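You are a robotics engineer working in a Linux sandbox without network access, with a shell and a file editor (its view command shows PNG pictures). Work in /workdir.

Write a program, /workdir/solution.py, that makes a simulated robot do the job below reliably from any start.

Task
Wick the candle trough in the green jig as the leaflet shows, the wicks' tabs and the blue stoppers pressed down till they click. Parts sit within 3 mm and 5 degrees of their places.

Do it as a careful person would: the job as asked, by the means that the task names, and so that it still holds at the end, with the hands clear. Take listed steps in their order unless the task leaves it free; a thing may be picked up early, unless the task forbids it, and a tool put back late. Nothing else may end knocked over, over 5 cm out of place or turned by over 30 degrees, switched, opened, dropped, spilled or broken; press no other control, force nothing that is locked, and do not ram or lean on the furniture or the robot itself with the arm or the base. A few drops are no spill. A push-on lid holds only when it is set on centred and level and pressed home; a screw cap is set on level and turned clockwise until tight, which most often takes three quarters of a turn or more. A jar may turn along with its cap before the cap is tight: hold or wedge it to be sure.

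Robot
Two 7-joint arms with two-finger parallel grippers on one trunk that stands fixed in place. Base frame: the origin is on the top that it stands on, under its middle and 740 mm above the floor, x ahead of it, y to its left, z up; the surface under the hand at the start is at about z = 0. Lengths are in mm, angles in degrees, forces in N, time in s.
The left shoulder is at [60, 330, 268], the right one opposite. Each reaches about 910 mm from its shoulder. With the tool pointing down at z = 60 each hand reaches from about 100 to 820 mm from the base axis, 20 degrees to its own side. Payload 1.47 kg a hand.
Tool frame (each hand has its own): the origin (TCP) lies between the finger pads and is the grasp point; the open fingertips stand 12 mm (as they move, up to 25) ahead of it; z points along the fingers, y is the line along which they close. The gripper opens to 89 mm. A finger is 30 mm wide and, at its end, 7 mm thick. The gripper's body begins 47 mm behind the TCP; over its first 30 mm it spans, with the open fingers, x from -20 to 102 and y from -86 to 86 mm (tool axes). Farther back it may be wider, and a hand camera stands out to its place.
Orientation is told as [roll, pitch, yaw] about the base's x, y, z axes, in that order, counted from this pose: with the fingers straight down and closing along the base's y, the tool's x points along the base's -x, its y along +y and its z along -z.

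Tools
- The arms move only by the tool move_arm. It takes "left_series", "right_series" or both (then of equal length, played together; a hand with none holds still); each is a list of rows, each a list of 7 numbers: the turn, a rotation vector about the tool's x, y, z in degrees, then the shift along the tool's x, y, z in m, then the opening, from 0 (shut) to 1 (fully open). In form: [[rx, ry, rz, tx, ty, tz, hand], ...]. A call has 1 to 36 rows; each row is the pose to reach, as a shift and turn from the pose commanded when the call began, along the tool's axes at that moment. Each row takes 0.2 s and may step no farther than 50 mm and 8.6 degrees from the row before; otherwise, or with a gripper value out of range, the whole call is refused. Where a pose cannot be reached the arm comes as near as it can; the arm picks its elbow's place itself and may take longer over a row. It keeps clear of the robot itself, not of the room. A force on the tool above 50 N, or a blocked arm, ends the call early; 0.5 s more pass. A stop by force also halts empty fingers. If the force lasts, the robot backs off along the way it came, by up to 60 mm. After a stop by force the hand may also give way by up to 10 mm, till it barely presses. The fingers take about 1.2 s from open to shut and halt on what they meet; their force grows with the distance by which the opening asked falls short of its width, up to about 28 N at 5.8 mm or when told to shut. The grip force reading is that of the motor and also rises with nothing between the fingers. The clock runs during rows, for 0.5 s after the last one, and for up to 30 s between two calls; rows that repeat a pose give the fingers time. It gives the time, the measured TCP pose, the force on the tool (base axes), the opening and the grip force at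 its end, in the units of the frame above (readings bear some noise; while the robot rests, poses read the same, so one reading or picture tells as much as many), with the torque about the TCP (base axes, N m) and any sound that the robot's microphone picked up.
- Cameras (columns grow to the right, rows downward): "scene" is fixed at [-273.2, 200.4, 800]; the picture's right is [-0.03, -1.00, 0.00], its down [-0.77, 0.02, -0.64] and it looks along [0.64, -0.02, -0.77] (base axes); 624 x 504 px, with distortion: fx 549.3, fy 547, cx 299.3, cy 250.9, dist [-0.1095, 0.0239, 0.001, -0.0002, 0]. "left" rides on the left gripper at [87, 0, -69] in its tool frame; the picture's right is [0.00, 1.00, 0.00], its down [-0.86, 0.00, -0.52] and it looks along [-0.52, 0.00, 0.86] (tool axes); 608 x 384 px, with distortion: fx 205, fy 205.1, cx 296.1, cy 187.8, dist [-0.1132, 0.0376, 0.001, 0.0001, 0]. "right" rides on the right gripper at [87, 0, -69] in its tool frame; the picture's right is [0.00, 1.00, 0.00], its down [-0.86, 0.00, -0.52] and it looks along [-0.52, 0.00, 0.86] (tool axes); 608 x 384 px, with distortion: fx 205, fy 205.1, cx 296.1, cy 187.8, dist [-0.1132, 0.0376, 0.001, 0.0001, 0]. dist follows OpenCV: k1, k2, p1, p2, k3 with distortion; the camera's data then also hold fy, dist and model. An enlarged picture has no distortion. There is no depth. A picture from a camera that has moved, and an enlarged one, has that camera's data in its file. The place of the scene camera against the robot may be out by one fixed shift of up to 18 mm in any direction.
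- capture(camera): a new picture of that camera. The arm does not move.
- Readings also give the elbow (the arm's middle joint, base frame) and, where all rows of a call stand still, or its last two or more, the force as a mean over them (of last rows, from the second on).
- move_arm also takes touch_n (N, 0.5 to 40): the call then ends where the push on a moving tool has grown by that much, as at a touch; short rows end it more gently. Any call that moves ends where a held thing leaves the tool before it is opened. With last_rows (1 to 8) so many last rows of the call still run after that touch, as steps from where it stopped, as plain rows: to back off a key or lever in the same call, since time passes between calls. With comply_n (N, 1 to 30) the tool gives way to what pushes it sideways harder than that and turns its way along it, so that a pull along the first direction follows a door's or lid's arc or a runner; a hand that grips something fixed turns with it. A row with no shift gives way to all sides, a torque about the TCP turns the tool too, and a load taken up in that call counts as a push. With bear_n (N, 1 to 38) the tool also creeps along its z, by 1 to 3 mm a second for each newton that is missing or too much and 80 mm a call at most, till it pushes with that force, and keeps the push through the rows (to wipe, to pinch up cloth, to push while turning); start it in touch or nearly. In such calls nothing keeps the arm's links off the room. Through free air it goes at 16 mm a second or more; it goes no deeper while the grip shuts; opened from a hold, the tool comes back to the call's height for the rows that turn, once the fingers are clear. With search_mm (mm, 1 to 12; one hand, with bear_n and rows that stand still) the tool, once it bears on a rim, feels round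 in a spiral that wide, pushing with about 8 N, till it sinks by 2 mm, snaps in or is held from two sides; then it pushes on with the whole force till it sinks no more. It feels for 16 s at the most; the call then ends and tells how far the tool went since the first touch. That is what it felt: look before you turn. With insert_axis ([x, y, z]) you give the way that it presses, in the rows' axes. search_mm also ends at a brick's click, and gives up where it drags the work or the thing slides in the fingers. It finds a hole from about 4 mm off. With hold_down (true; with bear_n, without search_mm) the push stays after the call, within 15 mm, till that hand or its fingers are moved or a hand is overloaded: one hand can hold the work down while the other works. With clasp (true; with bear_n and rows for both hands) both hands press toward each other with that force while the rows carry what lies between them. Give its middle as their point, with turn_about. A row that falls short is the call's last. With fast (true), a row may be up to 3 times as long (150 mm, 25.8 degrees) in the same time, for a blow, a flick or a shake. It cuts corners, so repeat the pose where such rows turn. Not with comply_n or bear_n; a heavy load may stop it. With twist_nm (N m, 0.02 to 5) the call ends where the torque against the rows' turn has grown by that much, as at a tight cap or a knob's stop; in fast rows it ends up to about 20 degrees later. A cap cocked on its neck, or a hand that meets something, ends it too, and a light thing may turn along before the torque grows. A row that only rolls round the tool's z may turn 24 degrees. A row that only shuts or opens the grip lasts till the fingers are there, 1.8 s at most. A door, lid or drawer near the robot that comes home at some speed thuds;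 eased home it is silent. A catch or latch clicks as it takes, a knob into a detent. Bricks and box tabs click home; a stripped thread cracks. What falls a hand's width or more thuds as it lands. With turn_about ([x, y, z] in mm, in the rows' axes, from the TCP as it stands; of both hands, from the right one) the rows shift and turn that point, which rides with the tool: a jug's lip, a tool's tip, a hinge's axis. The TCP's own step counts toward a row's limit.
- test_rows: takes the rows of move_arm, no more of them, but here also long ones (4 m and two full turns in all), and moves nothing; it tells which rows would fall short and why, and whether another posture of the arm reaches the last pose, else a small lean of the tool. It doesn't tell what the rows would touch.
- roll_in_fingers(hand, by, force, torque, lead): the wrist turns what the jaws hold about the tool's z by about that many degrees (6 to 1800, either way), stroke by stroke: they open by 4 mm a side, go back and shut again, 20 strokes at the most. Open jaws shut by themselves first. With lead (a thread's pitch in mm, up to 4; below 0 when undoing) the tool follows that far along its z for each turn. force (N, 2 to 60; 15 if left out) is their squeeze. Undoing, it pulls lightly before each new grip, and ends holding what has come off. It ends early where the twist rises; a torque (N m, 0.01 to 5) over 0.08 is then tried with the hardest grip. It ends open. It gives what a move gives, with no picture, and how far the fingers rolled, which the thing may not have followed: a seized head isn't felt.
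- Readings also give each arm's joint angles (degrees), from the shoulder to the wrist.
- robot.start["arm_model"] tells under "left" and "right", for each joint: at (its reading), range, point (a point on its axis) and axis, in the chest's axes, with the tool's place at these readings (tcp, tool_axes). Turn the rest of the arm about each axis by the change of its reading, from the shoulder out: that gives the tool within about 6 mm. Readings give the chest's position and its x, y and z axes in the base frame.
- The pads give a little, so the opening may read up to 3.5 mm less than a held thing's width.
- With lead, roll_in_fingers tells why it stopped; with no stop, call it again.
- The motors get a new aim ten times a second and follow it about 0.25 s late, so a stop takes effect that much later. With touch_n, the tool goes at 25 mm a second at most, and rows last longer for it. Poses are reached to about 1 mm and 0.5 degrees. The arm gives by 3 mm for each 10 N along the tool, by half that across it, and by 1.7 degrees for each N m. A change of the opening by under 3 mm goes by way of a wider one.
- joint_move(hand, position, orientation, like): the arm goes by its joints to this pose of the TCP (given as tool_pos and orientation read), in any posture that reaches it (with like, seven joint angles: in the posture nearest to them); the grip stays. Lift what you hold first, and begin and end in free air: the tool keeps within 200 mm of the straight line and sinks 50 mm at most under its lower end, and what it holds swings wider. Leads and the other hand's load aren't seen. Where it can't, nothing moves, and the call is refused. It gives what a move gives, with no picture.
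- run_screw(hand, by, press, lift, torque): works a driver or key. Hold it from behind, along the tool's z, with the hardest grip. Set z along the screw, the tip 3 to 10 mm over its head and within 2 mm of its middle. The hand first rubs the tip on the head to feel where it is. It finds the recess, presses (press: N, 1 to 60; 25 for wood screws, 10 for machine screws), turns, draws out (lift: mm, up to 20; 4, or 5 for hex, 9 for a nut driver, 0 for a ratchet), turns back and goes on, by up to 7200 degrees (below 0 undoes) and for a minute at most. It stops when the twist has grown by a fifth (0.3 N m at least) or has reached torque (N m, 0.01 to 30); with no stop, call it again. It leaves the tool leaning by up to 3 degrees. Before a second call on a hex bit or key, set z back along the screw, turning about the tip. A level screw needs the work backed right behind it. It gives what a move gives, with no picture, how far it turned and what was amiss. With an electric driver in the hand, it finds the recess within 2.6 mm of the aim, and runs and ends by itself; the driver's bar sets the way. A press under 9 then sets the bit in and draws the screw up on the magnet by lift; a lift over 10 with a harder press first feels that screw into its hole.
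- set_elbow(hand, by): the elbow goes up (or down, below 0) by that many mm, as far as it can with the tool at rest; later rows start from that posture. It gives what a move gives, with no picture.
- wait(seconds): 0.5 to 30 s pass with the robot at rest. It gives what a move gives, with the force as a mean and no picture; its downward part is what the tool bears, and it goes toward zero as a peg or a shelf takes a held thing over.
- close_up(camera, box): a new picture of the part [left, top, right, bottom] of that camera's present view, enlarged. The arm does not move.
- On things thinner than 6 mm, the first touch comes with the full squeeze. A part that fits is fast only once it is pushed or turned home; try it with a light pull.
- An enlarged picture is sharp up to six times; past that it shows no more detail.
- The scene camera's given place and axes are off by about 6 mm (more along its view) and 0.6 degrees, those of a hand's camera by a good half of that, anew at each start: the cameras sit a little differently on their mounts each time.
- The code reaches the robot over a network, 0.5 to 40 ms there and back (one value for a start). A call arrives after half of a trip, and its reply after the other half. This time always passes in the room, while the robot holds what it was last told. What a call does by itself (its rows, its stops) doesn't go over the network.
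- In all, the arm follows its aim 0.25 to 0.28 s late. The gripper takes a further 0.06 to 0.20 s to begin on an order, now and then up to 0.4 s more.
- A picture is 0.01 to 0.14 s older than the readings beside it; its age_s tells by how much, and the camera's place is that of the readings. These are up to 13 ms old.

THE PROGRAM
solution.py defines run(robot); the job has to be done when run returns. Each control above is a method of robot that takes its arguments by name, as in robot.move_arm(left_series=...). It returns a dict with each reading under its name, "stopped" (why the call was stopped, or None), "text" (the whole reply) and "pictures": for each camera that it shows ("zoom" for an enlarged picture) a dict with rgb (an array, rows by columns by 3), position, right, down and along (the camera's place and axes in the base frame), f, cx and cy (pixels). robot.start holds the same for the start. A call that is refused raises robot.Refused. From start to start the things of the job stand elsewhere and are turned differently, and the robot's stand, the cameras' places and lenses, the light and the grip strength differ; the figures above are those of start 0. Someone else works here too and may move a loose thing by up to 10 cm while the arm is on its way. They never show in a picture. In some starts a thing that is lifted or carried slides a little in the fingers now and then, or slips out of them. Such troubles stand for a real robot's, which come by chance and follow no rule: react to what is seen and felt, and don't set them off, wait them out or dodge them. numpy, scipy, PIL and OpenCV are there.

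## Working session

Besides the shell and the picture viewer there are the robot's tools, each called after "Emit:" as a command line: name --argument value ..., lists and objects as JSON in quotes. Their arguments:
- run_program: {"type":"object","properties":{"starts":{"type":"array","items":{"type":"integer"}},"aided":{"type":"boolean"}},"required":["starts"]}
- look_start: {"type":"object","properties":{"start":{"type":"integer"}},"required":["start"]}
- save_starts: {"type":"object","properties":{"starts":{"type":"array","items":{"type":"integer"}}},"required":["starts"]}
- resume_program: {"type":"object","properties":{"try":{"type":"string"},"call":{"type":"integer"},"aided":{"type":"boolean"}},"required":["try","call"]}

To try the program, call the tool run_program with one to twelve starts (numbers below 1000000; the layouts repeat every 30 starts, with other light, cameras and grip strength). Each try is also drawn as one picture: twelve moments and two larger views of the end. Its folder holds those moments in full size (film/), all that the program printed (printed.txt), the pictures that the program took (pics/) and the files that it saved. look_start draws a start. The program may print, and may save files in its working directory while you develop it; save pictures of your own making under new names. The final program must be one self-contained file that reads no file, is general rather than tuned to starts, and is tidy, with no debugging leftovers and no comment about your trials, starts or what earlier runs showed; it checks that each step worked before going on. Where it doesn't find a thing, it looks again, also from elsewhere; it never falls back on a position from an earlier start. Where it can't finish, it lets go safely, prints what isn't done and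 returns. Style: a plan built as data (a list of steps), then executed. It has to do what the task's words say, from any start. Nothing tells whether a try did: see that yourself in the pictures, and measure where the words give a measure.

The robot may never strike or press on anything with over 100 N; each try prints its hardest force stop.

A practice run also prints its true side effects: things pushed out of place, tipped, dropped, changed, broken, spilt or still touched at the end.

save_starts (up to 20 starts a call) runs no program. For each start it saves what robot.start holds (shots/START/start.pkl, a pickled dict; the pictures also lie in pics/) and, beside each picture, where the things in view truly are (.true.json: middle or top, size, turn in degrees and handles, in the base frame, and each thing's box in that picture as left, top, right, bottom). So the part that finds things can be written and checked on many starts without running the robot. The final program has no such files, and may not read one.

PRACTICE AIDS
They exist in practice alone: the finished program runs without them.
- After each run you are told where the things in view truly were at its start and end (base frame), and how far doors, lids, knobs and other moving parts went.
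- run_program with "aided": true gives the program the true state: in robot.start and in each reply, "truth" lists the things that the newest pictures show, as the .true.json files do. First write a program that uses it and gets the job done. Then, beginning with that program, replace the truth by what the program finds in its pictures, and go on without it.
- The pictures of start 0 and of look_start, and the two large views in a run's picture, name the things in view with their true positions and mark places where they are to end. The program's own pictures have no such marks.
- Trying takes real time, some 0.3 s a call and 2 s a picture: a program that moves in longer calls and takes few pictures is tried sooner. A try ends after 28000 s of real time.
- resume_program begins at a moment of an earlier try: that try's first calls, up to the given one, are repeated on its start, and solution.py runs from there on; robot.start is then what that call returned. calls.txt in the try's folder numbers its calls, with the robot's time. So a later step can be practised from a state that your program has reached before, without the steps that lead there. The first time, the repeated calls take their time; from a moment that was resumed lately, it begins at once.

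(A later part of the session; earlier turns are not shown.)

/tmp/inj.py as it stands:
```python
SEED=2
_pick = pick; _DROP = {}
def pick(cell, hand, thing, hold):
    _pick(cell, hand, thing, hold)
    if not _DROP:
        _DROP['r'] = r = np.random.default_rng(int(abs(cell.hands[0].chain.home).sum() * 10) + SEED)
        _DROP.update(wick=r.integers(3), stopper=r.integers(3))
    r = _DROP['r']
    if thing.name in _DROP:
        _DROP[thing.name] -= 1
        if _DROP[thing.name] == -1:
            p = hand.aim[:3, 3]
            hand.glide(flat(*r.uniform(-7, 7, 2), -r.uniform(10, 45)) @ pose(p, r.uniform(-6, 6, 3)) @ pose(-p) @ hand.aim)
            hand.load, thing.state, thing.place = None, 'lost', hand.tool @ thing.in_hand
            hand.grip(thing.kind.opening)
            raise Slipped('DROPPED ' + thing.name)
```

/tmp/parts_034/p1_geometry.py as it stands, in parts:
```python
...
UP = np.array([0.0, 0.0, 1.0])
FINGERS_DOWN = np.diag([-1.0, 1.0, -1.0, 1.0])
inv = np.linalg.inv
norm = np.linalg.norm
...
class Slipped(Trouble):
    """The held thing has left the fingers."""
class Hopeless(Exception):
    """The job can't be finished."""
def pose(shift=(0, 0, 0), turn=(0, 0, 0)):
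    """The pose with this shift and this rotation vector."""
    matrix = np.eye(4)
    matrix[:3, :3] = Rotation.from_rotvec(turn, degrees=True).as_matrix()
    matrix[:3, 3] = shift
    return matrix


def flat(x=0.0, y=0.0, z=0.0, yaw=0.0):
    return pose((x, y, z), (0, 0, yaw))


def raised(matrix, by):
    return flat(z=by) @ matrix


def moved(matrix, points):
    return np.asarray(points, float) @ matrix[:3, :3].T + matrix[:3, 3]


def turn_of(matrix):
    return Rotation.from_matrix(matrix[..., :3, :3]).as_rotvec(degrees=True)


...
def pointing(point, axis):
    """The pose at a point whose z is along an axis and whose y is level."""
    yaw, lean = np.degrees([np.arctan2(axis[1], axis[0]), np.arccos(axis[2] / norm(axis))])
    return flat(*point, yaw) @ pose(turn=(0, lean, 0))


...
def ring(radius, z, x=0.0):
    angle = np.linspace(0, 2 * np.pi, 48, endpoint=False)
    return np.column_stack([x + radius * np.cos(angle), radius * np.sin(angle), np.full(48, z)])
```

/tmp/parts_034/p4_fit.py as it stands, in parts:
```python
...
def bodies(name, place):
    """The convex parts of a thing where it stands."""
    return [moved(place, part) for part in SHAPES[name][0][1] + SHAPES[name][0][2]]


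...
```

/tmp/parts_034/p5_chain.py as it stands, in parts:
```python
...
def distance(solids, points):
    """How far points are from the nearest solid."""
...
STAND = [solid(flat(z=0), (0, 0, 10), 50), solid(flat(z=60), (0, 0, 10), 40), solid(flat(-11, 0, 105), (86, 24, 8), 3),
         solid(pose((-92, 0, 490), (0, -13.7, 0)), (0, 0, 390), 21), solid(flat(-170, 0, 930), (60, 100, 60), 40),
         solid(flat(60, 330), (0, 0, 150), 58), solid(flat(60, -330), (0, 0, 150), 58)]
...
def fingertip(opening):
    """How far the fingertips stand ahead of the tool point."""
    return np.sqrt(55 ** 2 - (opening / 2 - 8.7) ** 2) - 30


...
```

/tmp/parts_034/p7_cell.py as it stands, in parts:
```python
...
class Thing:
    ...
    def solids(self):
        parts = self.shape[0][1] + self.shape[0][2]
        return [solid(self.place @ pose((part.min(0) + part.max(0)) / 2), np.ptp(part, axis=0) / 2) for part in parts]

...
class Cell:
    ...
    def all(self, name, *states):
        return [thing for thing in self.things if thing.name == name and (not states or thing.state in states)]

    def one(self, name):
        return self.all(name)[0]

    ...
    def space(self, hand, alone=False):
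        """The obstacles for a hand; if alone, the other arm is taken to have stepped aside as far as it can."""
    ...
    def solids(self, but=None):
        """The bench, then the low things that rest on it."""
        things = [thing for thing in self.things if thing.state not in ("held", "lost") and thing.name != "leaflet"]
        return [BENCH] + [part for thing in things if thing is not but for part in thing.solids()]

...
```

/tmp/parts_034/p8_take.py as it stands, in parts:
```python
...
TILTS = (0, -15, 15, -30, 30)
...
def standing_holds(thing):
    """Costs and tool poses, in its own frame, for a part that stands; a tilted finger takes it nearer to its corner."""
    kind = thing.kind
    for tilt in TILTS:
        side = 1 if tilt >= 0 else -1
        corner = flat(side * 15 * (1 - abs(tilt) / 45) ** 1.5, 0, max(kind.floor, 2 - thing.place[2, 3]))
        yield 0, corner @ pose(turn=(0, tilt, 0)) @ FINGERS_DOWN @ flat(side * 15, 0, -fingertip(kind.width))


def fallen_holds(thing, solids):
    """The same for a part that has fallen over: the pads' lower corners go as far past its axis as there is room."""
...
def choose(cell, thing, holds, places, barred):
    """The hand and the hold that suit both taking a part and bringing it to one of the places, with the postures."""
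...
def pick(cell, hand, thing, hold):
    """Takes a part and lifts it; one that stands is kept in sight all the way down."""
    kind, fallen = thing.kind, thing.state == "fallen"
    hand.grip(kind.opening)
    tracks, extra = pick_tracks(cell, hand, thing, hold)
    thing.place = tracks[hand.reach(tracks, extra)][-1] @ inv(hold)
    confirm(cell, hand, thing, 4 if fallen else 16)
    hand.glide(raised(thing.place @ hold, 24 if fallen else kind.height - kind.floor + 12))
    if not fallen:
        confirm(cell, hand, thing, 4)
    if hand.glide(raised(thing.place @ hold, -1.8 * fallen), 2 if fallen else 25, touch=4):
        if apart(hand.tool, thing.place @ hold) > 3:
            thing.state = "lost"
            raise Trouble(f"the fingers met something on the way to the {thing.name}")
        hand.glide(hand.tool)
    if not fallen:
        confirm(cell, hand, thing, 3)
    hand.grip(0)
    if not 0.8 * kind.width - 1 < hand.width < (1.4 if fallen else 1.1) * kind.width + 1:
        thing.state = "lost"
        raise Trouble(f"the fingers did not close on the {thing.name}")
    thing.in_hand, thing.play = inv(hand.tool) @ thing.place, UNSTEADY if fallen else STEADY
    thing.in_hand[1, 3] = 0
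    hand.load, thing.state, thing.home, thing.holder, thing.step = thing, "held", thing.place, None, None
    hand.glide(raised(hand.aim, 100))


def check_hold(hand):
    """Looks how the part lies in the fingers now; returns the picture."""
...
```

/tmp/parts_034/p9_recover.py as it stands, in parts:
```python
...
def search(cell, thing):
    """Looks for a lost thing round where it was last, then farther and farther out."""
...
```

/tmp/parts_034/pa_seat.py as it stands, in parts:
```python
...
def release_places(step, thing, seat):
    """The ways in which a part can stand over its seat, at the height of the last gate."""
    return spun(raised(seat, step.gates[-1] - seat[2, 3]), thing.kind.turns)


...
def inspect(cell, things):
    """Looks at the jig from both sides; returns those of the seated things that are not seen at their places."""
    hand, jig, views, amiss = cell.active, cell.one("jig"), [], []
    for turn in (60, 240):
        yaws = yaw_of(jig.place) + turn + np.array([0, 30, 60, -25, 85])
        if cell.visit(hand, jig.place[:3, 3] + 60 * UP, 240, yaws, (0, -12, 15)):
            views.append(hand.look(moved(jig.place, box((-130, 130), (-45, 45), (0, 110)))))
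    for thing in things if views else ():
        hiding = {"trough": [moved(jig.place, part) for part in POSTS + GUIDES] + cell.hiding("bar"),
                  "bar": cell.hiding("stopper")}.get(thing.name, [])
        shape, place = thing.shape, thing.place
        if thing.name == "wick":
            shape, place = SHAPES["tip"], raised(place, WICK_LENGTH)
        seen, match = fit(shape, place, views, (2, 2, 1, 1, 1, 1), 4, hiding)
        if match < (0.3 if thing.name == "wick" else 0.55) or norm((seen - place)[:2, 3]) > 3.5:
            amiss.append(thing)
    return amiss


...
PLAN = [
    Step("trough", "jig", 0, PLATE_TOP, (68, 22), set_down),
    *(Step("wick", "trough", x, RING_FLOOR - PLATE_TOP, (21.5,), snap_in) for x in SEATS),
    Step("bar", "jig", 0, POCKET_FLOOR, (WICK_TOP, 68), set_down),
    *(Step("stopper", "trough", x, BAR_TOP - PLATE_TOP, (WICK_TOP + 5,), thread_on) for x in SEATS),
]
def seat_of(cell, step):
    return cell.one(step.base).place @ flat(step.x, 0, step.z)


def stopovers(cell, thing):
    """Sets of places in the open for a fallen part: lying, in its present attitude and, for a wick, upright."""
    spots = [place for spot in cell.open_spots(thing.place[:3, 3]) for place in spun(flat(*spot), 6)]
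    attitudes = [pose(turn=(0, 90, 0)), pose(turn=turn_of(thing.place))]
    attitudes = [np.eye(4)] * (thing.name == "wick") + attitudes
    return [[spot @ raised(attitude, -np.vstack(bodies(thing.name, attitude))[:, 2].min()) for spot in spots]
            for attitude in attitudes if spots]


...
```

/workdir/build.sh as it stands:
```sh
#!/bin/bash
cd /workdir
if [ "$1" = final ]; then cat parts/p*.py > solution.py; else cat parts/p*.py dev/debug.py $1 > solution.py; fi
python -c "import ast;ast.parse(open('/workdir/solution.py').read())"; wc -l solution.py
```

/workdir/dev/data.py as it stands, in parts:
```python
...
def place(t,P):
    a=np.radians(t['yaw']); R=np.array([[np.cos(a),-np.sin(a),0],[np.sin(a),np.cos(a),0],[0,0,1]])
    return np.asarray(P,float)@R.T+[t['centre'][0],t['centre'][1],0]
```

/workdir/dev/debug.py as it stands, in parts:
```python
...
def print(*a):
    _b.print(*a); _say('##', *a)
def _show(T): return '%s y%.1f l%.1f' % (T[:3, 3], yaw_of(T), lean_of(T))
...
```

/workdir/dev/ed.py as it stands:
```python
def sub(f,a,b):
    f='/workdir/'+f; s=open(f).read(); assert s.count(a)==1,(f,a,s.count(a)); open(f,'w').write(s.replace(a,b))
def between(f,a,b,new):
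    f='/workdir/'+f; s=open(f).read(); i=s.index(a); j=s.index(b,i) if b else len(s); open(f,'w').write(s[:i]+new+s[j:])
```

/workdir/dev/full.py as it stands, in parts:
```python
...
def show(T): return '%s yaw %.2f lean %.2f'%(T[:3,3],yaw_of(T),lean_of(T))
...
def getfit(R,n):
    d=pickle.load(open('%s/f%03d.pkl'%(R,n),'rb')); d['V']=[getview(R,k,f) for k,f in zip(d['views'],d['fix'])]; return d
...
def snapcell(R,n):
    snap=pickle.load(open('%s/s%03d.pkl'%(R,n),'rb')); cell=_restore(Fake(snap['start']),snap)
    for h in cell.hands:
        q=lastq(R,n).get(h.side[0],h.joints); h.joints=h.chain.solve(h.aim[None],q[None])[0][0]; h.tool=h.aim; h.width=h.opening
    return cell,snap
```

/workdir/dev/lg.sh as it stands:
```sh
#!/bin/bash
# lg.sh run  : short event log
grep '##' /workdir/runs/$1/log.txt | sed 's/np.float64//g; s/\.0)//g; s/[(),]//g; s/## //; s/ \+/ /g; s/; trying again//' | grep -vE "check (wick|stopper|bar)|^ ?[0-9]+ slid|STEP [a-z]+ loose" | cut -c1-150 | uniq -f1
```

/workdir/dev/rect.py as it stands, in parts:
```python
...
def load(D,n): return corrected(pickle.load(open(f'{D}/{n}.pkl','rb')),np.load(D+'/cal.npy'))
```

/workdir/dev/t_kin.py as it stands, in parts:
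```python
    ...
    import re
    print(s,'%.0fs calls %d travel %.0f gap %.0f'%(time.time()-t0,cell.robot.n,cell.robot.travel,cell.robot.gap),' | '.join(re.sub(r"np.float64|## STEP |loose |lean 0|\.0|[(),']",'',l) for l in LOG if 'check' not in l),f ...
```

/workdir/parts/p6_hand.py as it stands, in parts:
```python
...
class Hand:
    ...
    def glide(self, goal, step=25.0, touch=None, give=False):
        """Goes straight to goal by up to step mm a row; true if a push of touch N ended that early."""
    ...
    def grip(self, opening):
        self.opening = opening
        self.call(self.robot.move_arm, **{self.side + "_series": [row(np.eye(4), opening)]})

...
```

View /workdir/runs/036_start43/film.png

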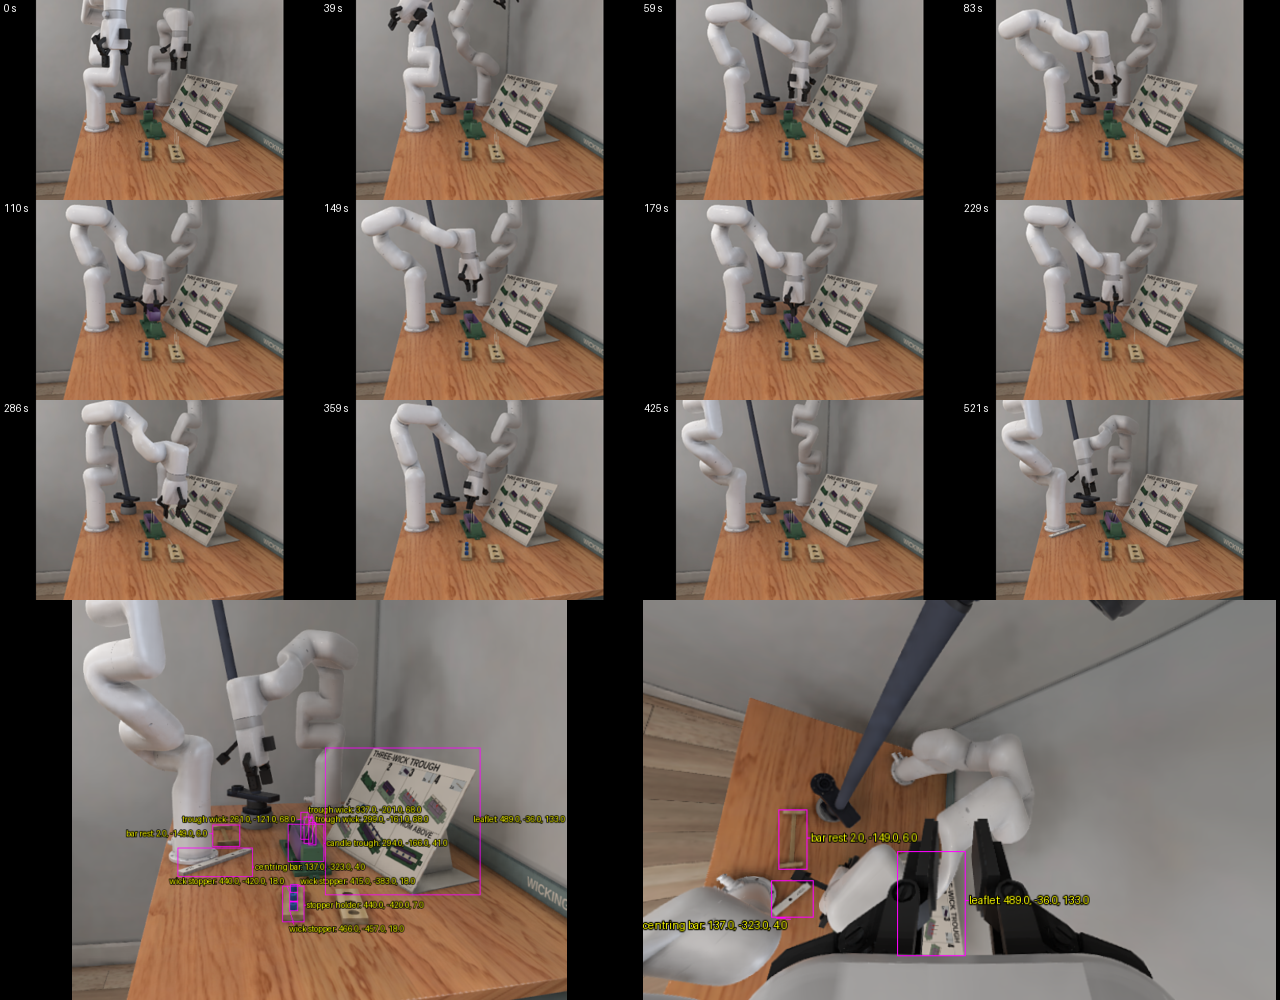

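```bash
cd /workdir && awk '$1>=528' runs/036_start43/log.txt | sed 's/np.float64//g; s/ \+/ /g' | grep -v "no hand can" | cut -c1-200 | awk '!(/move_ . t/ && / n1 *$/ && k++%3)' | head -90
```

```text
 529 248 move_ r t374 [251.6, -129.0, 220.9] [ 0 -15 -105] F [0.3, -0.1, 0.5] w 45.8 n1 
 532 249 joint r t377 [104.8, -98.0, 191.1] [ 14 -1 -161] F [0.4, -0.7, 0.1] w 45.8 q [ 67 -36 15 152 2 75 59] dq 2 
 534 250 joint r t379 [4.4, -140.4, 151.1] [ 0 15 140] F [0.8, -0.5, 0.2] w 45.8 q [ 86 -46 27 163 11 72 139] dq 3 
 537 fit028 bar q1.00 [6.61 1.21 0. ] y138.8 l0.0 d [6.61 1.21 0. ] 
 539 254 move_ r t383 [10.0, -138.4, 60.1] [ 0 15 139] F [0.9, 0.3, -0.1] w 45.8 n8 
 542 fit029 bar q1.00 [-0.01 -0.14 0. ] y138.9 l0.0 d [-0.01 -0.14 0. ] 
 543 257 move_ r t387 [9.7, -138.1, 34.2] [ 0 15 139] F [-1.3, -0.5, 0.3] w 45.8 n5 touch 4 
 546 fit030 bar q1.00 [0.07 0.04 0. ] y138.9 l0.0 d [0.07 0.04 0. ] 
 552 261 move_ r t392 [11.3, -138.0, 134.6] [ 0 15 139] F [-0.9, 0.1, -0.9] w 0.2 n8 STOP stopped in row 8 (right hand): the held 
 552 ## the bar left the fingers; trying again
 554 263 move_ r t395 [10.7, -137.4, 170.9] [ 0 15 139] F [-0.9, 0.6, 0.6] w 20.2 n6 
 556 264 joint r t397 [30.8, -143.6, 181.8] [ 0 -12 164] F [-0.6, 1.0, 1.0] w 20.2 q [ 89 -69 -4 172 9 74 101] dq 3 
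 561 267 joint r t401 [24.3, -123.6, 182.4] [ 0 -12 -131] F [0.1, 0.5, -0.7] w 20.2 q [ 86 -46 5 161 12 75 36] dq 2 
 566 270 joint r t404 [-2.0, -174.1, 176.1] [ -3 -12 -86] F [0.2, 0.6, -0.5] w 20.2 q [ 99 -54 5 165 9 81 5] dq 2 
 567 271 joint r t406 [-6.1, -135.3, 181.8] [ 0 -12 -16] F [-0.9, 0.4, -1.0] w 20.2 q [120 -48 -1 162 -10 74 -42] dq 2 
 571 274 joint r t409 [-41.5, -163.9, 172.9] [ 0 -25 24] F [-0.5, -1.2, 0.0] w 20.2 q [147 -48 -1 165 -22 78 -50] dq 3 
 574 ## look_round h276 [ 12.34 -138.9 0. ] 110 4
 576 fit031 bar q0.99 [ 50.02 -94.1 0.45] y140.9 l2.7 d [10.02 -6.1 -5.55] 
 577 ## STEP bar loose ('left', (-3.0), (0.0), (-10.0), (4.0)) lean 0
 581 277 joint r t415 [-41.2, -164.7, 203.2] [ 0 -25 24] F [0.0, 0.4, -0.2] w 20.2 q [147 -50 0 161 -21 84 -52] dq 0 
 583 278 joint r t416 [-64.3, -86.1, 457.4] [24 3 -5] F [0.2, -0.2, 0.2] w 20.2 q [119 -52 5 126 -9 84 -53] dq 3 
 584 279 joint r t419 [-20.0, -144.9, 723.4] [ 51 27 -13] F [-0.3, 0.0, 0.5] w 20.2 q [ 95 -54 7 92 1 85 -51] dq 1 
 585 280 move_ l t419 [47.7, 360.8, 872.2] [ -83 -30 -111] F [0.3, -0.1, 0.2] w 88.8 n1 
 592 281 joint l t425 [116.0, 457.0, 928.3] [ -89 -2 -149] F [0.4, -0.4, 0.5] w 88.8 q [-121 -43 18 56 -13 80 -76] dq 4 
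 595 282 joint l t426 [258.1, 442.1, 967.7] [-93 30 164] F [-1.1, 0.3, 0.2] w 88.8 q [-88 -30 29 45 -15 72 -42] dq 2 
 597 283 joint l t428 [344.7, 310.6, 1001.4] [-108 67 102] F [-0.7, 0.7, 1.0] w 88.8 q [-53 -18 40 35 -17 65 -5] dq 1 
 598 284 joint l t429 [326.7, 164.6, 1033.7] [122 67 -77] F [-0.4, 0.0, 0.1] w 88.8 q [-23 -6 50 26 -13 57 29] dq 7 
 599 285 joint l t431 [496.6, -19.1, 804.3] [ 64 36 -140] F [-0.2, 0.5, 0.1] w 88.8 q [ 11 4 34 51 -13 57 60] dq 1 
 601 286 joint l t433 [457.6, -195.4, 469.8] [ 35 4 -147] F [-0.7, -0.3, -0.2] w 88.8 q [37 13 19 76 -7 57 88] dq 1 
 603 287 joint l t435 [272.1, -192.2, 148.9] [ 0 0 -131] F [-1.2, -0.6, -0.7] w 88.8 q [ 66 22 2 102 -1 56 117] dq 0 
 607 290 joint l t440 [303.5, -203.2, 169.1] [ 0 -5 143] F [-0.8, -0.8, 0.2] w 88.8 q [62 29 3 87 1 69 28] dq 2 
 609 291 joint l t442 [328.2, -206.2, 189.2] [10 0 56] F [0.8, 0.9, 0.3] w 88.8 q [ 60 35 2 73 4 81 -62] dq 2 
 611 292 joint l t445 [346.9, -201.0, 210.5] [ 0 15 -31] F [0.4, 0.1, -0.4] w 88.8 q [ 57 42 3 59 5 93 -152] dq 5 
 615 295 joint l t448 [338.9, -196.4, 178.9] [ 2 7 -21] F [0.1, -0.5, 0.4] w 88.8 q [ 60 32 1 79 3 75 -141] dq 0 
 617 296 joint l t449 [324.3, -173.6, 148.1] [ 0 0 -11] F [-0.6, -0.5, -0.2] w 88.8 q [ 63 23 -1 100 0 57 -129] dq 1 
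 621 299 joint l t452 [334.4, -118.4, 210.7] [ 0 15 49] F [0.1, -0.3, -0.1] w 88.8 q [ 58 9 -5 110 18 59 -88] dq 2 
 625 302 joint l t456 [280.9, -136.9, 147.8] [ 0 0 109] F [0.0, 0.5, -0.5] w 88.8 q [ 66 14 -2 114 1 53 -7] dq 1 
 629 305 joint l t460 [228.4, -155.5, 209.9] [ 0 15 169] F [0.4, -0.7, 0.2] w 88.8 q [ 74 5 2 116 -17 53 74] dq 5 
 632 fit032 jig q0.91 [ 292.18 -167.41 0. ] y135.1 l0.0 d [0.1 0.34 0. ] CAL [1. 1.81 9.32] [ 0.07 0.15 -0.25]
 636 309 joint l t466 [51.1, -92.5, 144.8] [ 3 -14 140] F [-0.3, 0.0, 0.7] w 46.2 q [ 47 4 39 127 11 58 40] dq 2 
 639 fit033 bar q0.99 [0.27 0.17 0. ] y141.1 l2.7 d [0.27 0.17 0. ] 
 641 313 move_ l t470 [51.4, -92.2, 53.4] [ 3 -14 140] F [-0.7, 0.0, 0.2] w 46.2 n8 
 644 fit034 bar q1.00 [-0.14 0.01 0. ] y141.2 l2.7 d [-0.14 0.01 0. ] 
 645 316 move_ l t474 [50.7, -92.7, 30.2] [ 3 -14 140] F [0.1, 0.0, -0.2] w 46.2 n5 touch 4 
 648 fit035 bar q1.00 [ 0.26 -0.15 0. ] y141.2 l2.7 d [ 0.26 -0.15 0. ] 
 653 320 move_ l t479 [51.0, -92.2, 129.6] [ 3 -14 140] F [-1.3, -2.0, -1.1] w 22.2 n8 
 656 321 joint l t481 [161.4, -152.9, 154.4] [ 6 -16 137] F [0.2, 0.0, -0.5] w 22.2 q [ 54 18 21 107 7 67 29] dq 0 
 658 322 joint l t482 [291.6, -168.6, 157.9] [ 0 -15 135] F [-0.7, -1.9, 0.2] w 23.5 q [60 30 3 85 3 78 18] dq 1 
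 663 fit036 bar q0.13 [ 5.03 1.38 -12.26] y-179.7 l0.3 d [0.23 1.41 0.01] 
 664 fit037 bar q0.15 [ 5.37 0.11 -7.79] y-179.8 l2.9 d [0.57 0.15 4.48] 
 664 ## slid? bar [0.57 0.15 4.48] q0.15
 664 ## the bar has shifted in the fingers; trying again
 667 326 joint l t486 [170.1, -154.0, 168.2] [ 5 -16 136] F [0.0, -0.5, 0.2] w 0.0 q [ 52 18 22 104 6 70 28] dq 2 STOP stopped (left hand): the held thing left 
 667 ## the bar left the fingers; trying again
 668 327 move_ l t487 [169.8, -154.3, 168.5] [ 5 -16 136] F [0.6, -0.2, -0.6] w 19.9 n1 
 669 328 move_ l t488 [169.9, -154.4, 170.2] [ 5 -16 136] F [-0.9, -0.7, 0.1] w 19.9 n2 
 671 329 joint l t489 [181.4, -169.4, 181.0] [ 0 -12 136] F [0.1, -0.2, -0.2] w 19.9 q [69 19 5 99 5 72 28] dq 1 
 676 332 joint l t493 [186.8, -148.7, 181.2] [ 0 -12 -159] F [0.0, 0.1, -0.2] w 19.9 q [ 70 7 0 117 14 56 84] dq 4 
 681 335 joint l t497 [169.3, -144.9, 177.5] [ 0 2 91] F [0.2, 0.6, 0.4] w 19.9 q [ 67 5 10 120 0 53 -12] dq 5 
 683 336 joint l t500 [149.6, -148.7, 181.0] [ 0 -12 -19] F [-0.9, -0.1, -1.0] w 19.9 q [ 65 3 18 124 -15 49 -106] dq 10 
 688 339 joint l t504 [149.5, -162.5, 181.1] [ 0 -12 21] F [-0.2, 0.5, 0.2] w 19.9 q [ 52 13 35 111 -21 64 -63] dq 1 
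 691 ## look_round h341 [ 167.97 -155.68 0. ] 110 4
 697 fit038 bar q0.85 [ 138.14 -322.65 3.26] y85.8 l17.8 d [ 2.14 -6.65 -2.74] 
 705 344 move_ l t512 [149.6, -162.6, 180.9] [ 0 -12 21] F [0.0, -0.8, -0.3] w 80.0 n1 
 709 347 move_ l t515 [149.6, -162.6, 180.9] [ 0 -12 21] F [0.4, -0.3, 0.3] w 88.8 n1 
 713 350 move_ l t519 [149.6, -162.6, 180.9] [ 0 -12 21] F [0.0, 0.6, 0.3] w 88.8 n1 
 716 ## Stopped, as the bar could not be put in. Not done: bar, stopper, stopper, stopper
 716 ## real time 716
```

```bash
cd /workdir && dev/lg.sh 036_start77 | head -40; echo; dev/lg.sh 036_start109; tail -12 runs/036_start109/log.txt | sed 's/ \+/ /g' | cut -c1-150
```

```text
 265 DROPPED wick
 291 look_round h131 [ 246.24 -181.16 0. ] 110 4
 317 look_round h143 [ 216.18 -132.07 10. ] 65.0 4
 322 stray wick True fallen [ 216.32 -133.25 16.45] lean 90 truth [217.0 -133.0 15.0]
 389 STEP wick fallen 'left' -9 0 -5 10 lean 0
 404 the wick is not where it was
 434 look_round h195 [ 236.88 -173.28 0. ] 110 4
 461 look_round h207 [ 227.77 -130.32 10. ] 65.0 4
 465 stray wick True fallen [ 227.45 -128.77 16.62] lean 90 truth [228.0 -129.0 15.0]
 469 STEP wick fallen 'right' -9 0 -5 10 lean 0
 913 DROPPED stopper
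 938 look_round h441 [ 35.46 -101.72 0. ] 110 4
 965 look_round h456 [ 36.01 -74.63 10. ] 26.0 4
 981 stray stopper True fallen [ 35. -75.42 9.22] lean 44 truth [38.0 -75.0 11.0]
 993 STEP stopper fallen 'left' -0 -7 -7 2 lean 44
1065 look_round h485 [300. -80. 0.] 110 4
1085 look_round h498 [298.12 -83.47 10. ] 26.0 4
1098 stray stopper True fallen [298.02 -83.6 9.78] lean 179 truth [298.0 -84.0 9.0]
1109 STEP stopper fallen 'left' -0 -0 10 -2 lean 179
1175 look_round h527 [320. 0. 0.] 110 4
1195 look_round h540 [319.61 -0.05 10. ] 26.0 4
1209 stray stopper True fallen [319.93 -0.04 10.14] lean 180 truth [320.0 0.0 9.0]
1221 STEP stopper fallen 'right' -0 -0 10 -2 lean 180
1282 look_round h572 [300. -80. 0.] 110 4
1298 look_round h585 [299.28 -80.35 10. ] 26.0 4
1315 stray stopper True fallen [299.53 -80.41 10.13] lean 180 truth [300.0 -80.0 9.0]
1325 STEP stopper fallen 'right' 3 -0 10 -2 lean 180
1372 look_round h612 [ 340. -160. 0.] 110 4
1389 look_round h625 [ 339.81 -159.63 10. ] 26.0 4
1406 stray stopper True fallen [ 339.75 -159.6 9.87] lean 179 truth [340.0 -160.0 9.0]
1418 STEP stopper fallen 'right' 2 -0 10 -2 lean 179
1466 look_round h653 [300. -80. 0.] 110 4
1479 look_round h665 [299.92 -80.43 10. ] 26.0 4
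1494 stray stopper True fallen [299.99 -80.58 10.17] lean 179 truth None
1502 STEP stopper fallen 'right' -3 -0 10 -2 lean 179
1551 look_round h693 [ 340. -160. 0.] 110 4
1564 look_round h706 [ 340.11 -160.12 10. ] 26.0 4
1579 stray stopper True fallen [ 340.13 -160.28 9.86] lean 180 truth None
1591 STEP stopper fallen 'left' 3 0 10 -2 lean 180
1648 look_round h740 [300. -80. 0.] 110 4

 200 DROPPED wick
 226 look_round h095 [171.77 -26.44 0. ] 110 4
 255 look_round h108 [135.62 -57.49 10. ] 65.0 4
 258 stray wick True fallen [136.07 -57.44 11.19] lean 102 truth [136.0 -58.0 10.0]
 413 STEP wick fallen 'left' -7 0 -7 9 lean 0
 548 no free way for the arm
 657 look_round h228 [169.44 -28.64 0. ] 110 4
 680 look_round h241 [135.55 -56.69 10. ] 65.0 4
 684 stray wick True fallen [135.67 -57.16 11.04] lean 102 truth [136.0 -57.0 10.0]
 686 STEP wick fallen 'left' -7 0 -7 7 lean 0
 718 a move of the left arm was refused: it found no way there; nothing moved
 725 STEP wick fallen 'left' 8 0 -5 8 lean 0
1115 DROPPED stopper
1137 look_round h478 [110.16 140.69 0. ] 110 4
1157 look_round h491 [ 98.37 149.99 10. ] 26.0 4
1170 stray stopper True fallen [ 99.22 149.07 22.37] lean 89 truth [99.0 149.0 21.0]
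1172 STEP stopper fallen 'right' 9 -0 -5 1 lean 0
1256 Not seen in place: wick
1256 real time 1256
1249 534 joint r t871 [302.9, 199.0, 222.2] [ 0 0 -170] F [-0.2, 0.5, 0.2] w 8.4 q [63 22 3 89 -1 69 56] dq 0 
1252 537 joint r t875 [322.5, 178.2, 221.9] [ 0 0 -100] F [0.0, -0.5, -0.5] w 8.4 q [ 61 20 2 92 -1 68 -17] dq 3 
1254 fit073 trough q0.99 [328.14 204.32 11.23] y-135.1 l2.4 d [ 0.78 1.49 -0.77] 
1254 fit074 bar q0.99 [326.99 202.45 59.36] y-135.2 l0.8 d [-0.53 -0.25 1.36] 
1254 fit075 tip q0.50 [287.79 163.65 107.16] y134.9 l0.0 d [-0.63 -0.34 0.16] 
1255 fit076 tip q1.00 [366.29 241.85 107.09] y-105.1 l0.0 d [-0.01 0.18 0.09] 
1255 fit077 tip q0.25 [327.52 202.55 107.03] y-105.1 l0.0 d [ 0.16 -0.28 0.03] 
1255 fit078 stopper q0.85 [366.66 241.52 66.19] y134.9 l0.1 d [-0.26 -0.91 0.19] 
1256 fit079 stopper q0.90 [327.63 202.53 66.33] y-165.1 l0.2 d [ 0.07 -0.91 0.33] 
1256 fit080 stopper q0.83 [288.54 163.82 66.18] y74.9 l0.1 d [0.2 0.2 0.18] 
1256 ## Not seen in place: wick
1256 ## real time 1256
```

View /workdir/runs/036_start77/film.png

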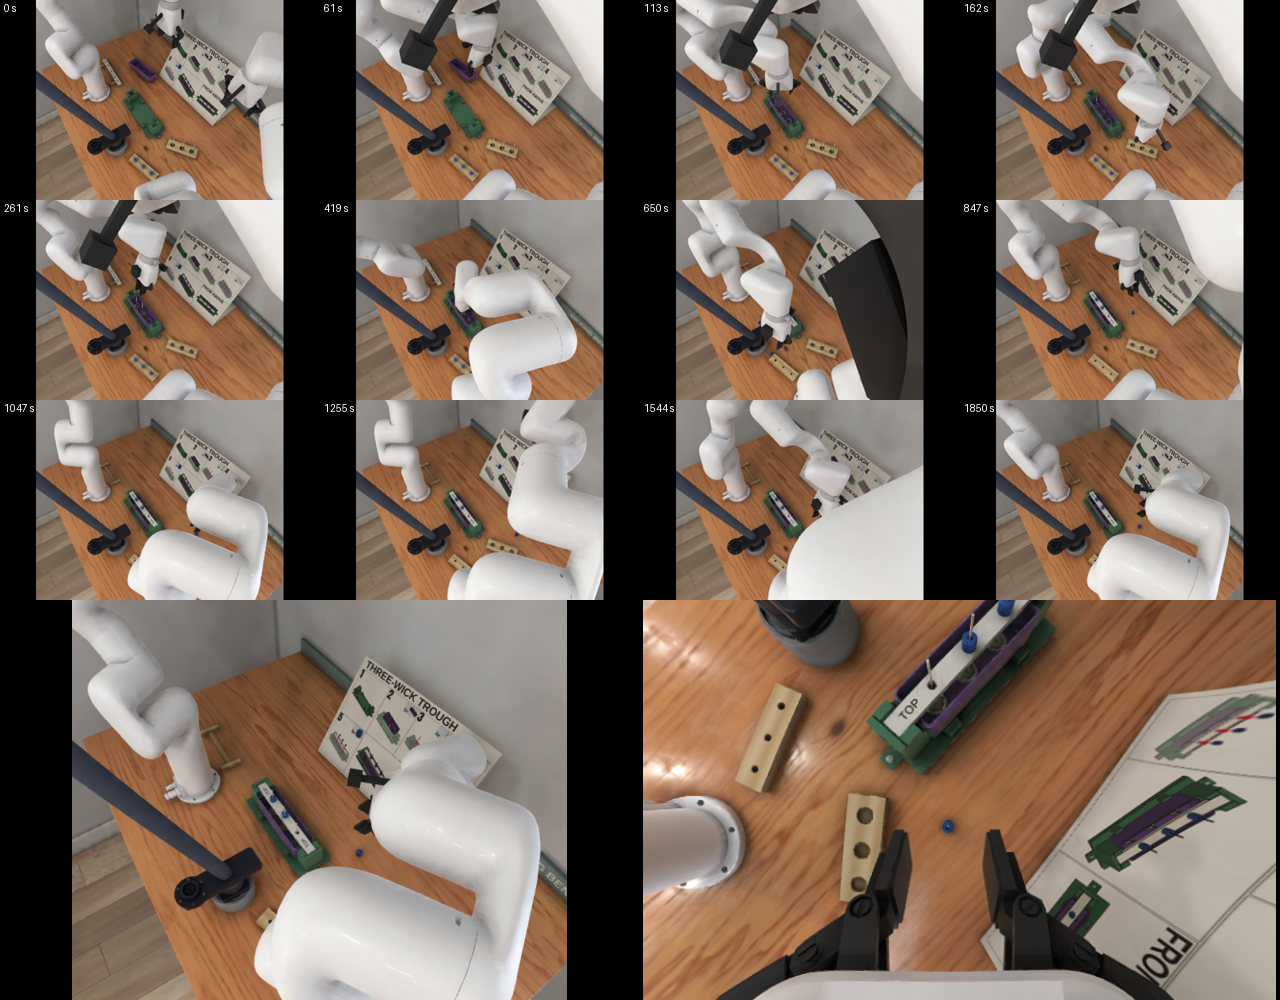

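```bash
cd /workdir && for f in runs/0{28,29,30,31,33,36}_*/log.txt; do awk -v F=$f '/## STEP/{s=$4" "$5; n=0} /(move_|joint) /{n++; last=$0} /left the fingers/{split(last,a,"F "); gsub(/ +/," ",a[1]); print F, s, "|", a[1], (last ~ /held/ ? "STOP":"width")}' $f; done | sed 's#runs/##; s#/log.txt##' | cut -c1-130; grep -h "slid?" runs/03[0136]_*/log.txt | sed 's/ \+/ /g' | cut -c1-70 | awk '{gsub(/[\[\]]/," "); if ($7>1.5 || $7<-1.5) print}' | head -30; sed -n '/fit003/,+3p' runs/036_start73/log.txt | cut -c1-150
```

```text
028_start3 wick left |  163 128 move_ l t174 [152.0, -15.9, 197.2] [ 0 0 164]  STOP
028_start5 trough left |  70 47 move_ l t66 [605.7, 387.8, 132.3] [ 0 0 -150]  STOP
029_start11 trough left |  96 46 move_ l t71 [537.7, 310.3, 129.1] [ 0 0 -146]  STOP
029_start16 wick left |  206 143 move_ l t206 [137.7, -97.2, 190.7] [ 0 0 -113]  STOP
030_start13 wick loose |  286 156 move_ r t230 [518.5, -329.7, 194.9] [ 0 0 97]  STOP
030_start13 wick fallen |  425 244 move_ r t356 [460.3, -338.9, 129.1] [ 0 45 -175]  STOP
030_start16 wick loose |  180 87 move_ l t127 [65.0, -150.3, 193.6] [ 0 0 -143]  STOP
030_start18 wick fallen |  319 164 move_ l t248 [278.7, -132.3, 127.3] [ 0 45 9]  STOP
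030_start18 wick loose |  418 219 joint l t328 [221.7, 48.6, 237.3] [ -1 -14 153]  width
030_start6 wick loose |  262 141 move_ l t203 [214.4, 41.3, 190.1] [ 0 0 -114]  STOP
031_start11 wick loose |  164 117 move_ l t158 [207.3, -80.2, 192.6] [ 0 0 -161]  STOP
031_start11 wick fallen |  371 273 move_ r t376 [285.5, -58.0, 137.7] [ 0 30 15]  STOP
031_start11 wick fallen |  492 351 move_ r t494 [282.8, -85.5, 127.8] [ 0 45 49]  STOP
031_start7 wick fallen | 1467 491 move_ l t1024 [-32.9, -153.9, 125.1] [ 0 0 64]  STOP
033_start31 wick loose |  279 127 move_ r t183 [559.0, -308.6, 188.7] [ 0 0 -65]  STOP
033_start31 wick loose |  373 167 move_ r t243 [559.9, -309.6, 203.0] [ 0 -15 120]  STOP
033_start35 wick fallen |  562 242 move_ r t378 [342.6, 92.4, 135.2] [ 0 30 120]  STOP
033_start37 wick fallen |  478 211 move_ l t291 [140.5, -193.4, 132.9] [ 0 30 -32]  STOP
033_start47 stopper loose |  776 359 joint l t513 [155.2, -37.8, 153.6] [ -5 4 158]  STOP
036_start43 bar loose |  552 261 move_ r t392 [11.3, -138.0, 134.6] [ 0 15 139]  STOP
036_start43 bar loose |  667 326 joint l t486 [170.1, -154.0, 168.2] [ 5 -16 136]  STOP
 583 ## slid? wick   1.34 -0.17 4.57  q0.74
 177 ## slid? wick  0.16 0.02 2.58  q0.98
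 366 ## slid? wick  1.16 0.16 2.63  q0.72
 99 ## slid? trough   0.53 0.22 -6.19  q1.00
 751 ## slid? stopper   0.33 -0.14 2.16  q0.71
 96 ## slid? trough   0.71 0.27 -4.6   q0.78
 111 ## slid? trough   0.28 0.23 -5.74  q0.99
 631 ## slid? wick   1.75 0.22 -2.14  q0.71
 399 ## slid? wick  1.38 0.48 3.78  q0.77
1149 ## slid? stopper  0.29 0.77 1.62  q0.93
 579 ## slid? wick  3.39 0.47 6.24  q0.88
 574 ## slid? bar   0.49 -0.02 -2.28  q0.77
 265 ## slid? wick  -0.03 0.14 3.21  q0.97
 664 ## slid? bar  0.57 0.15 4.48  q0.15
 132 ## slid? trough   0.68 0.26 -4.87  q1.00
 155 ## slid? trough   2.06 -0.31 -12.16  q1.00
 358 ## slid? wick   2.82 -0.55 7.11  q0.82
 144   fit003 trough q0.94 [-7.1   7.34  0.  ] y-60.2 l0.0 d [-7.1   7.34  0.  ] 
 146 47 move_ r t88 [109.3, 82.8, 83.1] [  0 -15 -60] F [-0.3, 0.2, 0.2] w 84.2 n7   
 150   fit004 trough q0.00 [0. 0. 0.] y-60.2 l0.0 d [0. 0. 0.] 
 150 ## the trough is not where it was; trying again
```

```bash
cd /workdir && cat > /tmp/e.py <<'EOF'
exec(open('/workdir/dev/ed.py').read())
sub('parts/p8_take.py','''    for tilt in TILTS:
        side = 1 if tilt >= 0 else -1
        corner = flat(side * 15 * (1 - abs(tilt) / 45) ** 1.5, 0, max(kind.floor, 2 - thing.place[2, 3]))
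        yield 0, corner @ pose(turn=(0, tilt, 0)) @ FINGERS_DOWN @ flat(side * 15, 0, -fingertip(kind.width))
''','''    for tilt, along in itertools.product(TILTS, (0, -35, 35, -70, 70) if thing.name == "bar" else (0,)):
        side = 1 if tilt >= 0 else -1
        corner = flat(along + side * 15 * (1 - abs(tilt) / 45) ** 1.5, 0, max(kind.floor, 2 - thing.place[2, 3]))
        hold = corner @ pose(turn=(0, tilt, 0)) @ FINGERS_DOWN @ flat(side * 15, 0, -fingertip(kind.width))
        yield 3 * abs(along), hold
''')
sub('parts/p8_take.py','''    hand.glide(raised(hand.aim, 100))


def check_hold''','''    lift(hand)


def lift(hand):
    """Lifts the part just taken; one that reaches under the robot's own parts is drawn out sideways first."""
    balls, start = hand.balls(), hand.aim
    ways = np.vstack([ring(radius, 0)[::4] for radius in (0, 30, 60, 90)])
    paths = np.array([[way * min(z / 35, 1) + z * UP for z in range(15, 120, 10)] for way in ways])
    points = moved(start, balls[:, :3]) + paths[:, :, None]
    room = (distance(STAND + hand.cell.space(hand).large, points) - balls[:, 3]).min((1, 2))
    if room[0] < -2:
        start = flat(*ways[np.argmax(np.minimum(room, 8) - 0.02 * norm(ways, axis=1))]) @ start
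        hand.glide(raised(start, 35))
    hand.glide(raised(start, 100))
    if hand.load.kind.turns == 2:  # a long part that hangs askew must not be carried over the jig
        check_hold(hand)


def check_hold''')
sub('parts/pa_seat.py','''    attitudes = [pose(turn=(0, 90, 0)), pose(turn=turn_of(thing.place))]
    attitudes = [np.eye(4)] * (thing.name == "wick") + attitudes
    return [[spot @ raised(attitude, -np.vstack(bodies(thing.name, attitude))[:, 2].min()) for spot in spots]
            for attitude in attitudes if spots]
''','''    lying, present = pose(turn=(0, 90, 0)), pose(turn=turn_of(thing.place))
    ways = [(np.eye(4), 0)] * (thing.name == "wick") + [(lying, 0), (lying, 15), (present, 0)]
    return [[spot @ raised(attitude, gap - np.vstack(bodies(thing.name, attitude))[:, 2].min()) for spot in spots]
            for attitude, gap in ways if spots]
''')
sub('parts/pa_seat.py','''"""Sets of places in the open for a fallen part: lying, in its present attitude and, for a wick, upright."""''',
 '''"""Sets of places in the open for a fallen part: upright, lying on or just over the bench, or as it is now."""''')
sub('parts/pa_seat.py','(0.3 if thing.name == "wick" else 0.55)','(0.15 if thing.name == "wick" else 0.55)')
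EOF
python /tmp/e.py; cat > /tmp/t.py <<'EOF'
exec(open('/workdir/dev/full.py').read())
import re
def last(R): return max(int(re.search(r's(\d+).pkl',f)[1]) for f in glob.glob(R+'/s*.pkl'))
R='/workdir/runs/036_start77'; cell,snap=snapcell(R,last(R))
th=[t for t in cell.all('stopper') if t.state!='seated'][0]
for pos in ((300,-80),(340,-160)):
  th.place=pointing(np.array([*pos,13.]),np.array([0.01,0,-1])); th.state='fallen'; th.holder=None
  holds=list(fallen_holds(th,cell.solids(but=th)))
  for places in stopovers(cell,th):
    t0=time.time(); c=choose(cell,th,holds,places,Counter()); print(len(holds),show(places[0]),c and np.array(c[0][1:]),'%.0fs'%(time.time()-t0))
R='/workdir/runs/036_start43'; cell,snap=snapcell(R,last(R)); th=cell.one('bar'); print(show(th.place),th.state)
t0=time.time(); c=choose(cell,th,list(standing_holds(th)),release_places(PLAN[4],th,seat_of(cell,PLAN[4])),Counter()); print(c and (c[0],c[2][:3,3]),time.time()-t0)
th.place=getfit(R,35)['place']; h=cell.hands[0]; h.aim=h.tool=flat(50.7,-92.7,30.2)@pose(turn=Rotation.from_euler('xyz',(3,-14,140),degrees=True).as_rotvec(degrees=True))@FINGERS_DOWN
h.width=22; th.in_hand=inv(h.aim)@th.place; h.load=th; h.glide=lambda g:print('glide',g[:3,3]); check_hold=lambda h:0; lift(h)
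EOF
timeout 500 python /tmp/t.py
```

```text
312 [ 320.  -320.     7.5] yaw 0.00 lean 90.00 None 3s
312 [ 320.  -320.    22.5] yaw 0.00 lean 90.00 [-8.  0.  6. -2.] 1s
312 [ 320.   -320.     13.06] yaw 180.00 lean 179.43 [-0.  0. 10. -2.] 9s
312 [ 320.  -320.     7.5] yaw 0.00 lean 90.00 None 2s
312 [ 320.  -320.    22.5] yaw 0.00 lean 90.00 [-7.  0.  7. -2.] 1s
312 [ 320.   -320.     13.06] yaw 180.00 lean 179.43 [-0.  0. 10. -2.] 10s
[ 138.14 -322.65    3.26] yaw 85.83 lean 17.80 loose
None 1.7902791500091553
glide [ -27.24 -137.7    65.2 ]
glide [ -27.24 -137.7   130.2 ]
```

```bash
cd /workdir && cat > /tmp/e.py <<'EOF'
exec(open('/workdir/dev/ed.py').read())
between('parts/p8_take.py','''    balls, start = hand.balls(), hand.aim''','''        hand.glide(raised(start, 35))''',
'''    balls, start, space = hand.balls(), hand.aim, hand.cell.space(hand)
    ways = np.vstack([ring(radius, 0)[::4] for radius in (0, 30, 60, 90)])
    points = moved(start, balls[:, :3]) + (ways[:, None] + np.arange(35, 120, 10)[:, None] * UP)[:, :, None]
    large, small = ((distance(solids, points) - balls[:, 3]).min((1, 2)) for solids in (STAND + space.large, space.small))
    if large[0] < -2:
        start = flat(*ways[np.argmax(np.minimum(np.minimum(large, small), 8) - 0.03 * norm(ways, axis=1))]) @ start
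''')
sub('parts/p8_take.py','''    large, small = ((distance(solids, points) - balls[:, 3]).min((1, 2)) for solids in (STAND + space.large, space.small))
''','''    large, small = ((distance(each, points) - balls[:, 3]).min((1, 2)) for each in (STAND + space.large, space.small))
''')
EOF
python /tmp/e.py; sed -i '/^for pos in/,/^    t0=time.time(); c=choose(cell,th,holds/d' /tmp/t.py; python /tmp/t.py
cat > dev/inject2.py <<'EOF'
PLAN[:] = [PLAN[0], PLAN[4]]
_lift = lift; _DROP = {}
def lift(hand):
    _lift(hand); thing = hand.load
    if not _DROP:
        _DROP['r'] = np.random.default_rng(int(abs(hand.cell.hands[0].chain.home).sum() * 10) + SEED)
        _DROP.update(trough=2, bar=3)
    r = _DROP['r']
    if _DROP[thing.name] > 0:
        _DROP[thing.name] -= 1
        p = hand.aim[:3, 3]
        hand.glide(flat(*r.uniform(-7, 7, 2), -r.uniform(0, 25)) @ pose(p, r.uniform(-9, 9, 3)) @ pose(-p) @ hand.aim)
        hand.load, thing.state, thing.place = None, 'lost', hand.tool @ thing.in_hand
        hand.grip(thing.kind.width + 3)
        raise Slipped('DROPPED ' + thing.name)
_search = search
def search(cell, thing):
    n = [0]; global look_round
    keep = look_round
    def limited(*a):
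        n[0] += 1
        if n[0] > 2: raise Hopeless('search limit')
        return keep(*a)
    look_round = limited
    try: _search(cell, thing)
    finally: look_round = keep
    print('found', thing.name, _show(thing.place))
EOF
(echo "SEED=1"; cat dev/inject2.py) > /tmp/inj.py; ./build.sh /tmp/inj.py; awk 'length>120{print FILENAME": "FNR": "length}' parts/*.py
```

```text
[ 138.14 -322.65    3.26] yaw 85.83 lean 17.80 loose
None 1.8322689533233643
glide [  35.7  -118.68   65.2 ]
glide [  35.7  -118.68  130.2 ]
1801 solution.py
```

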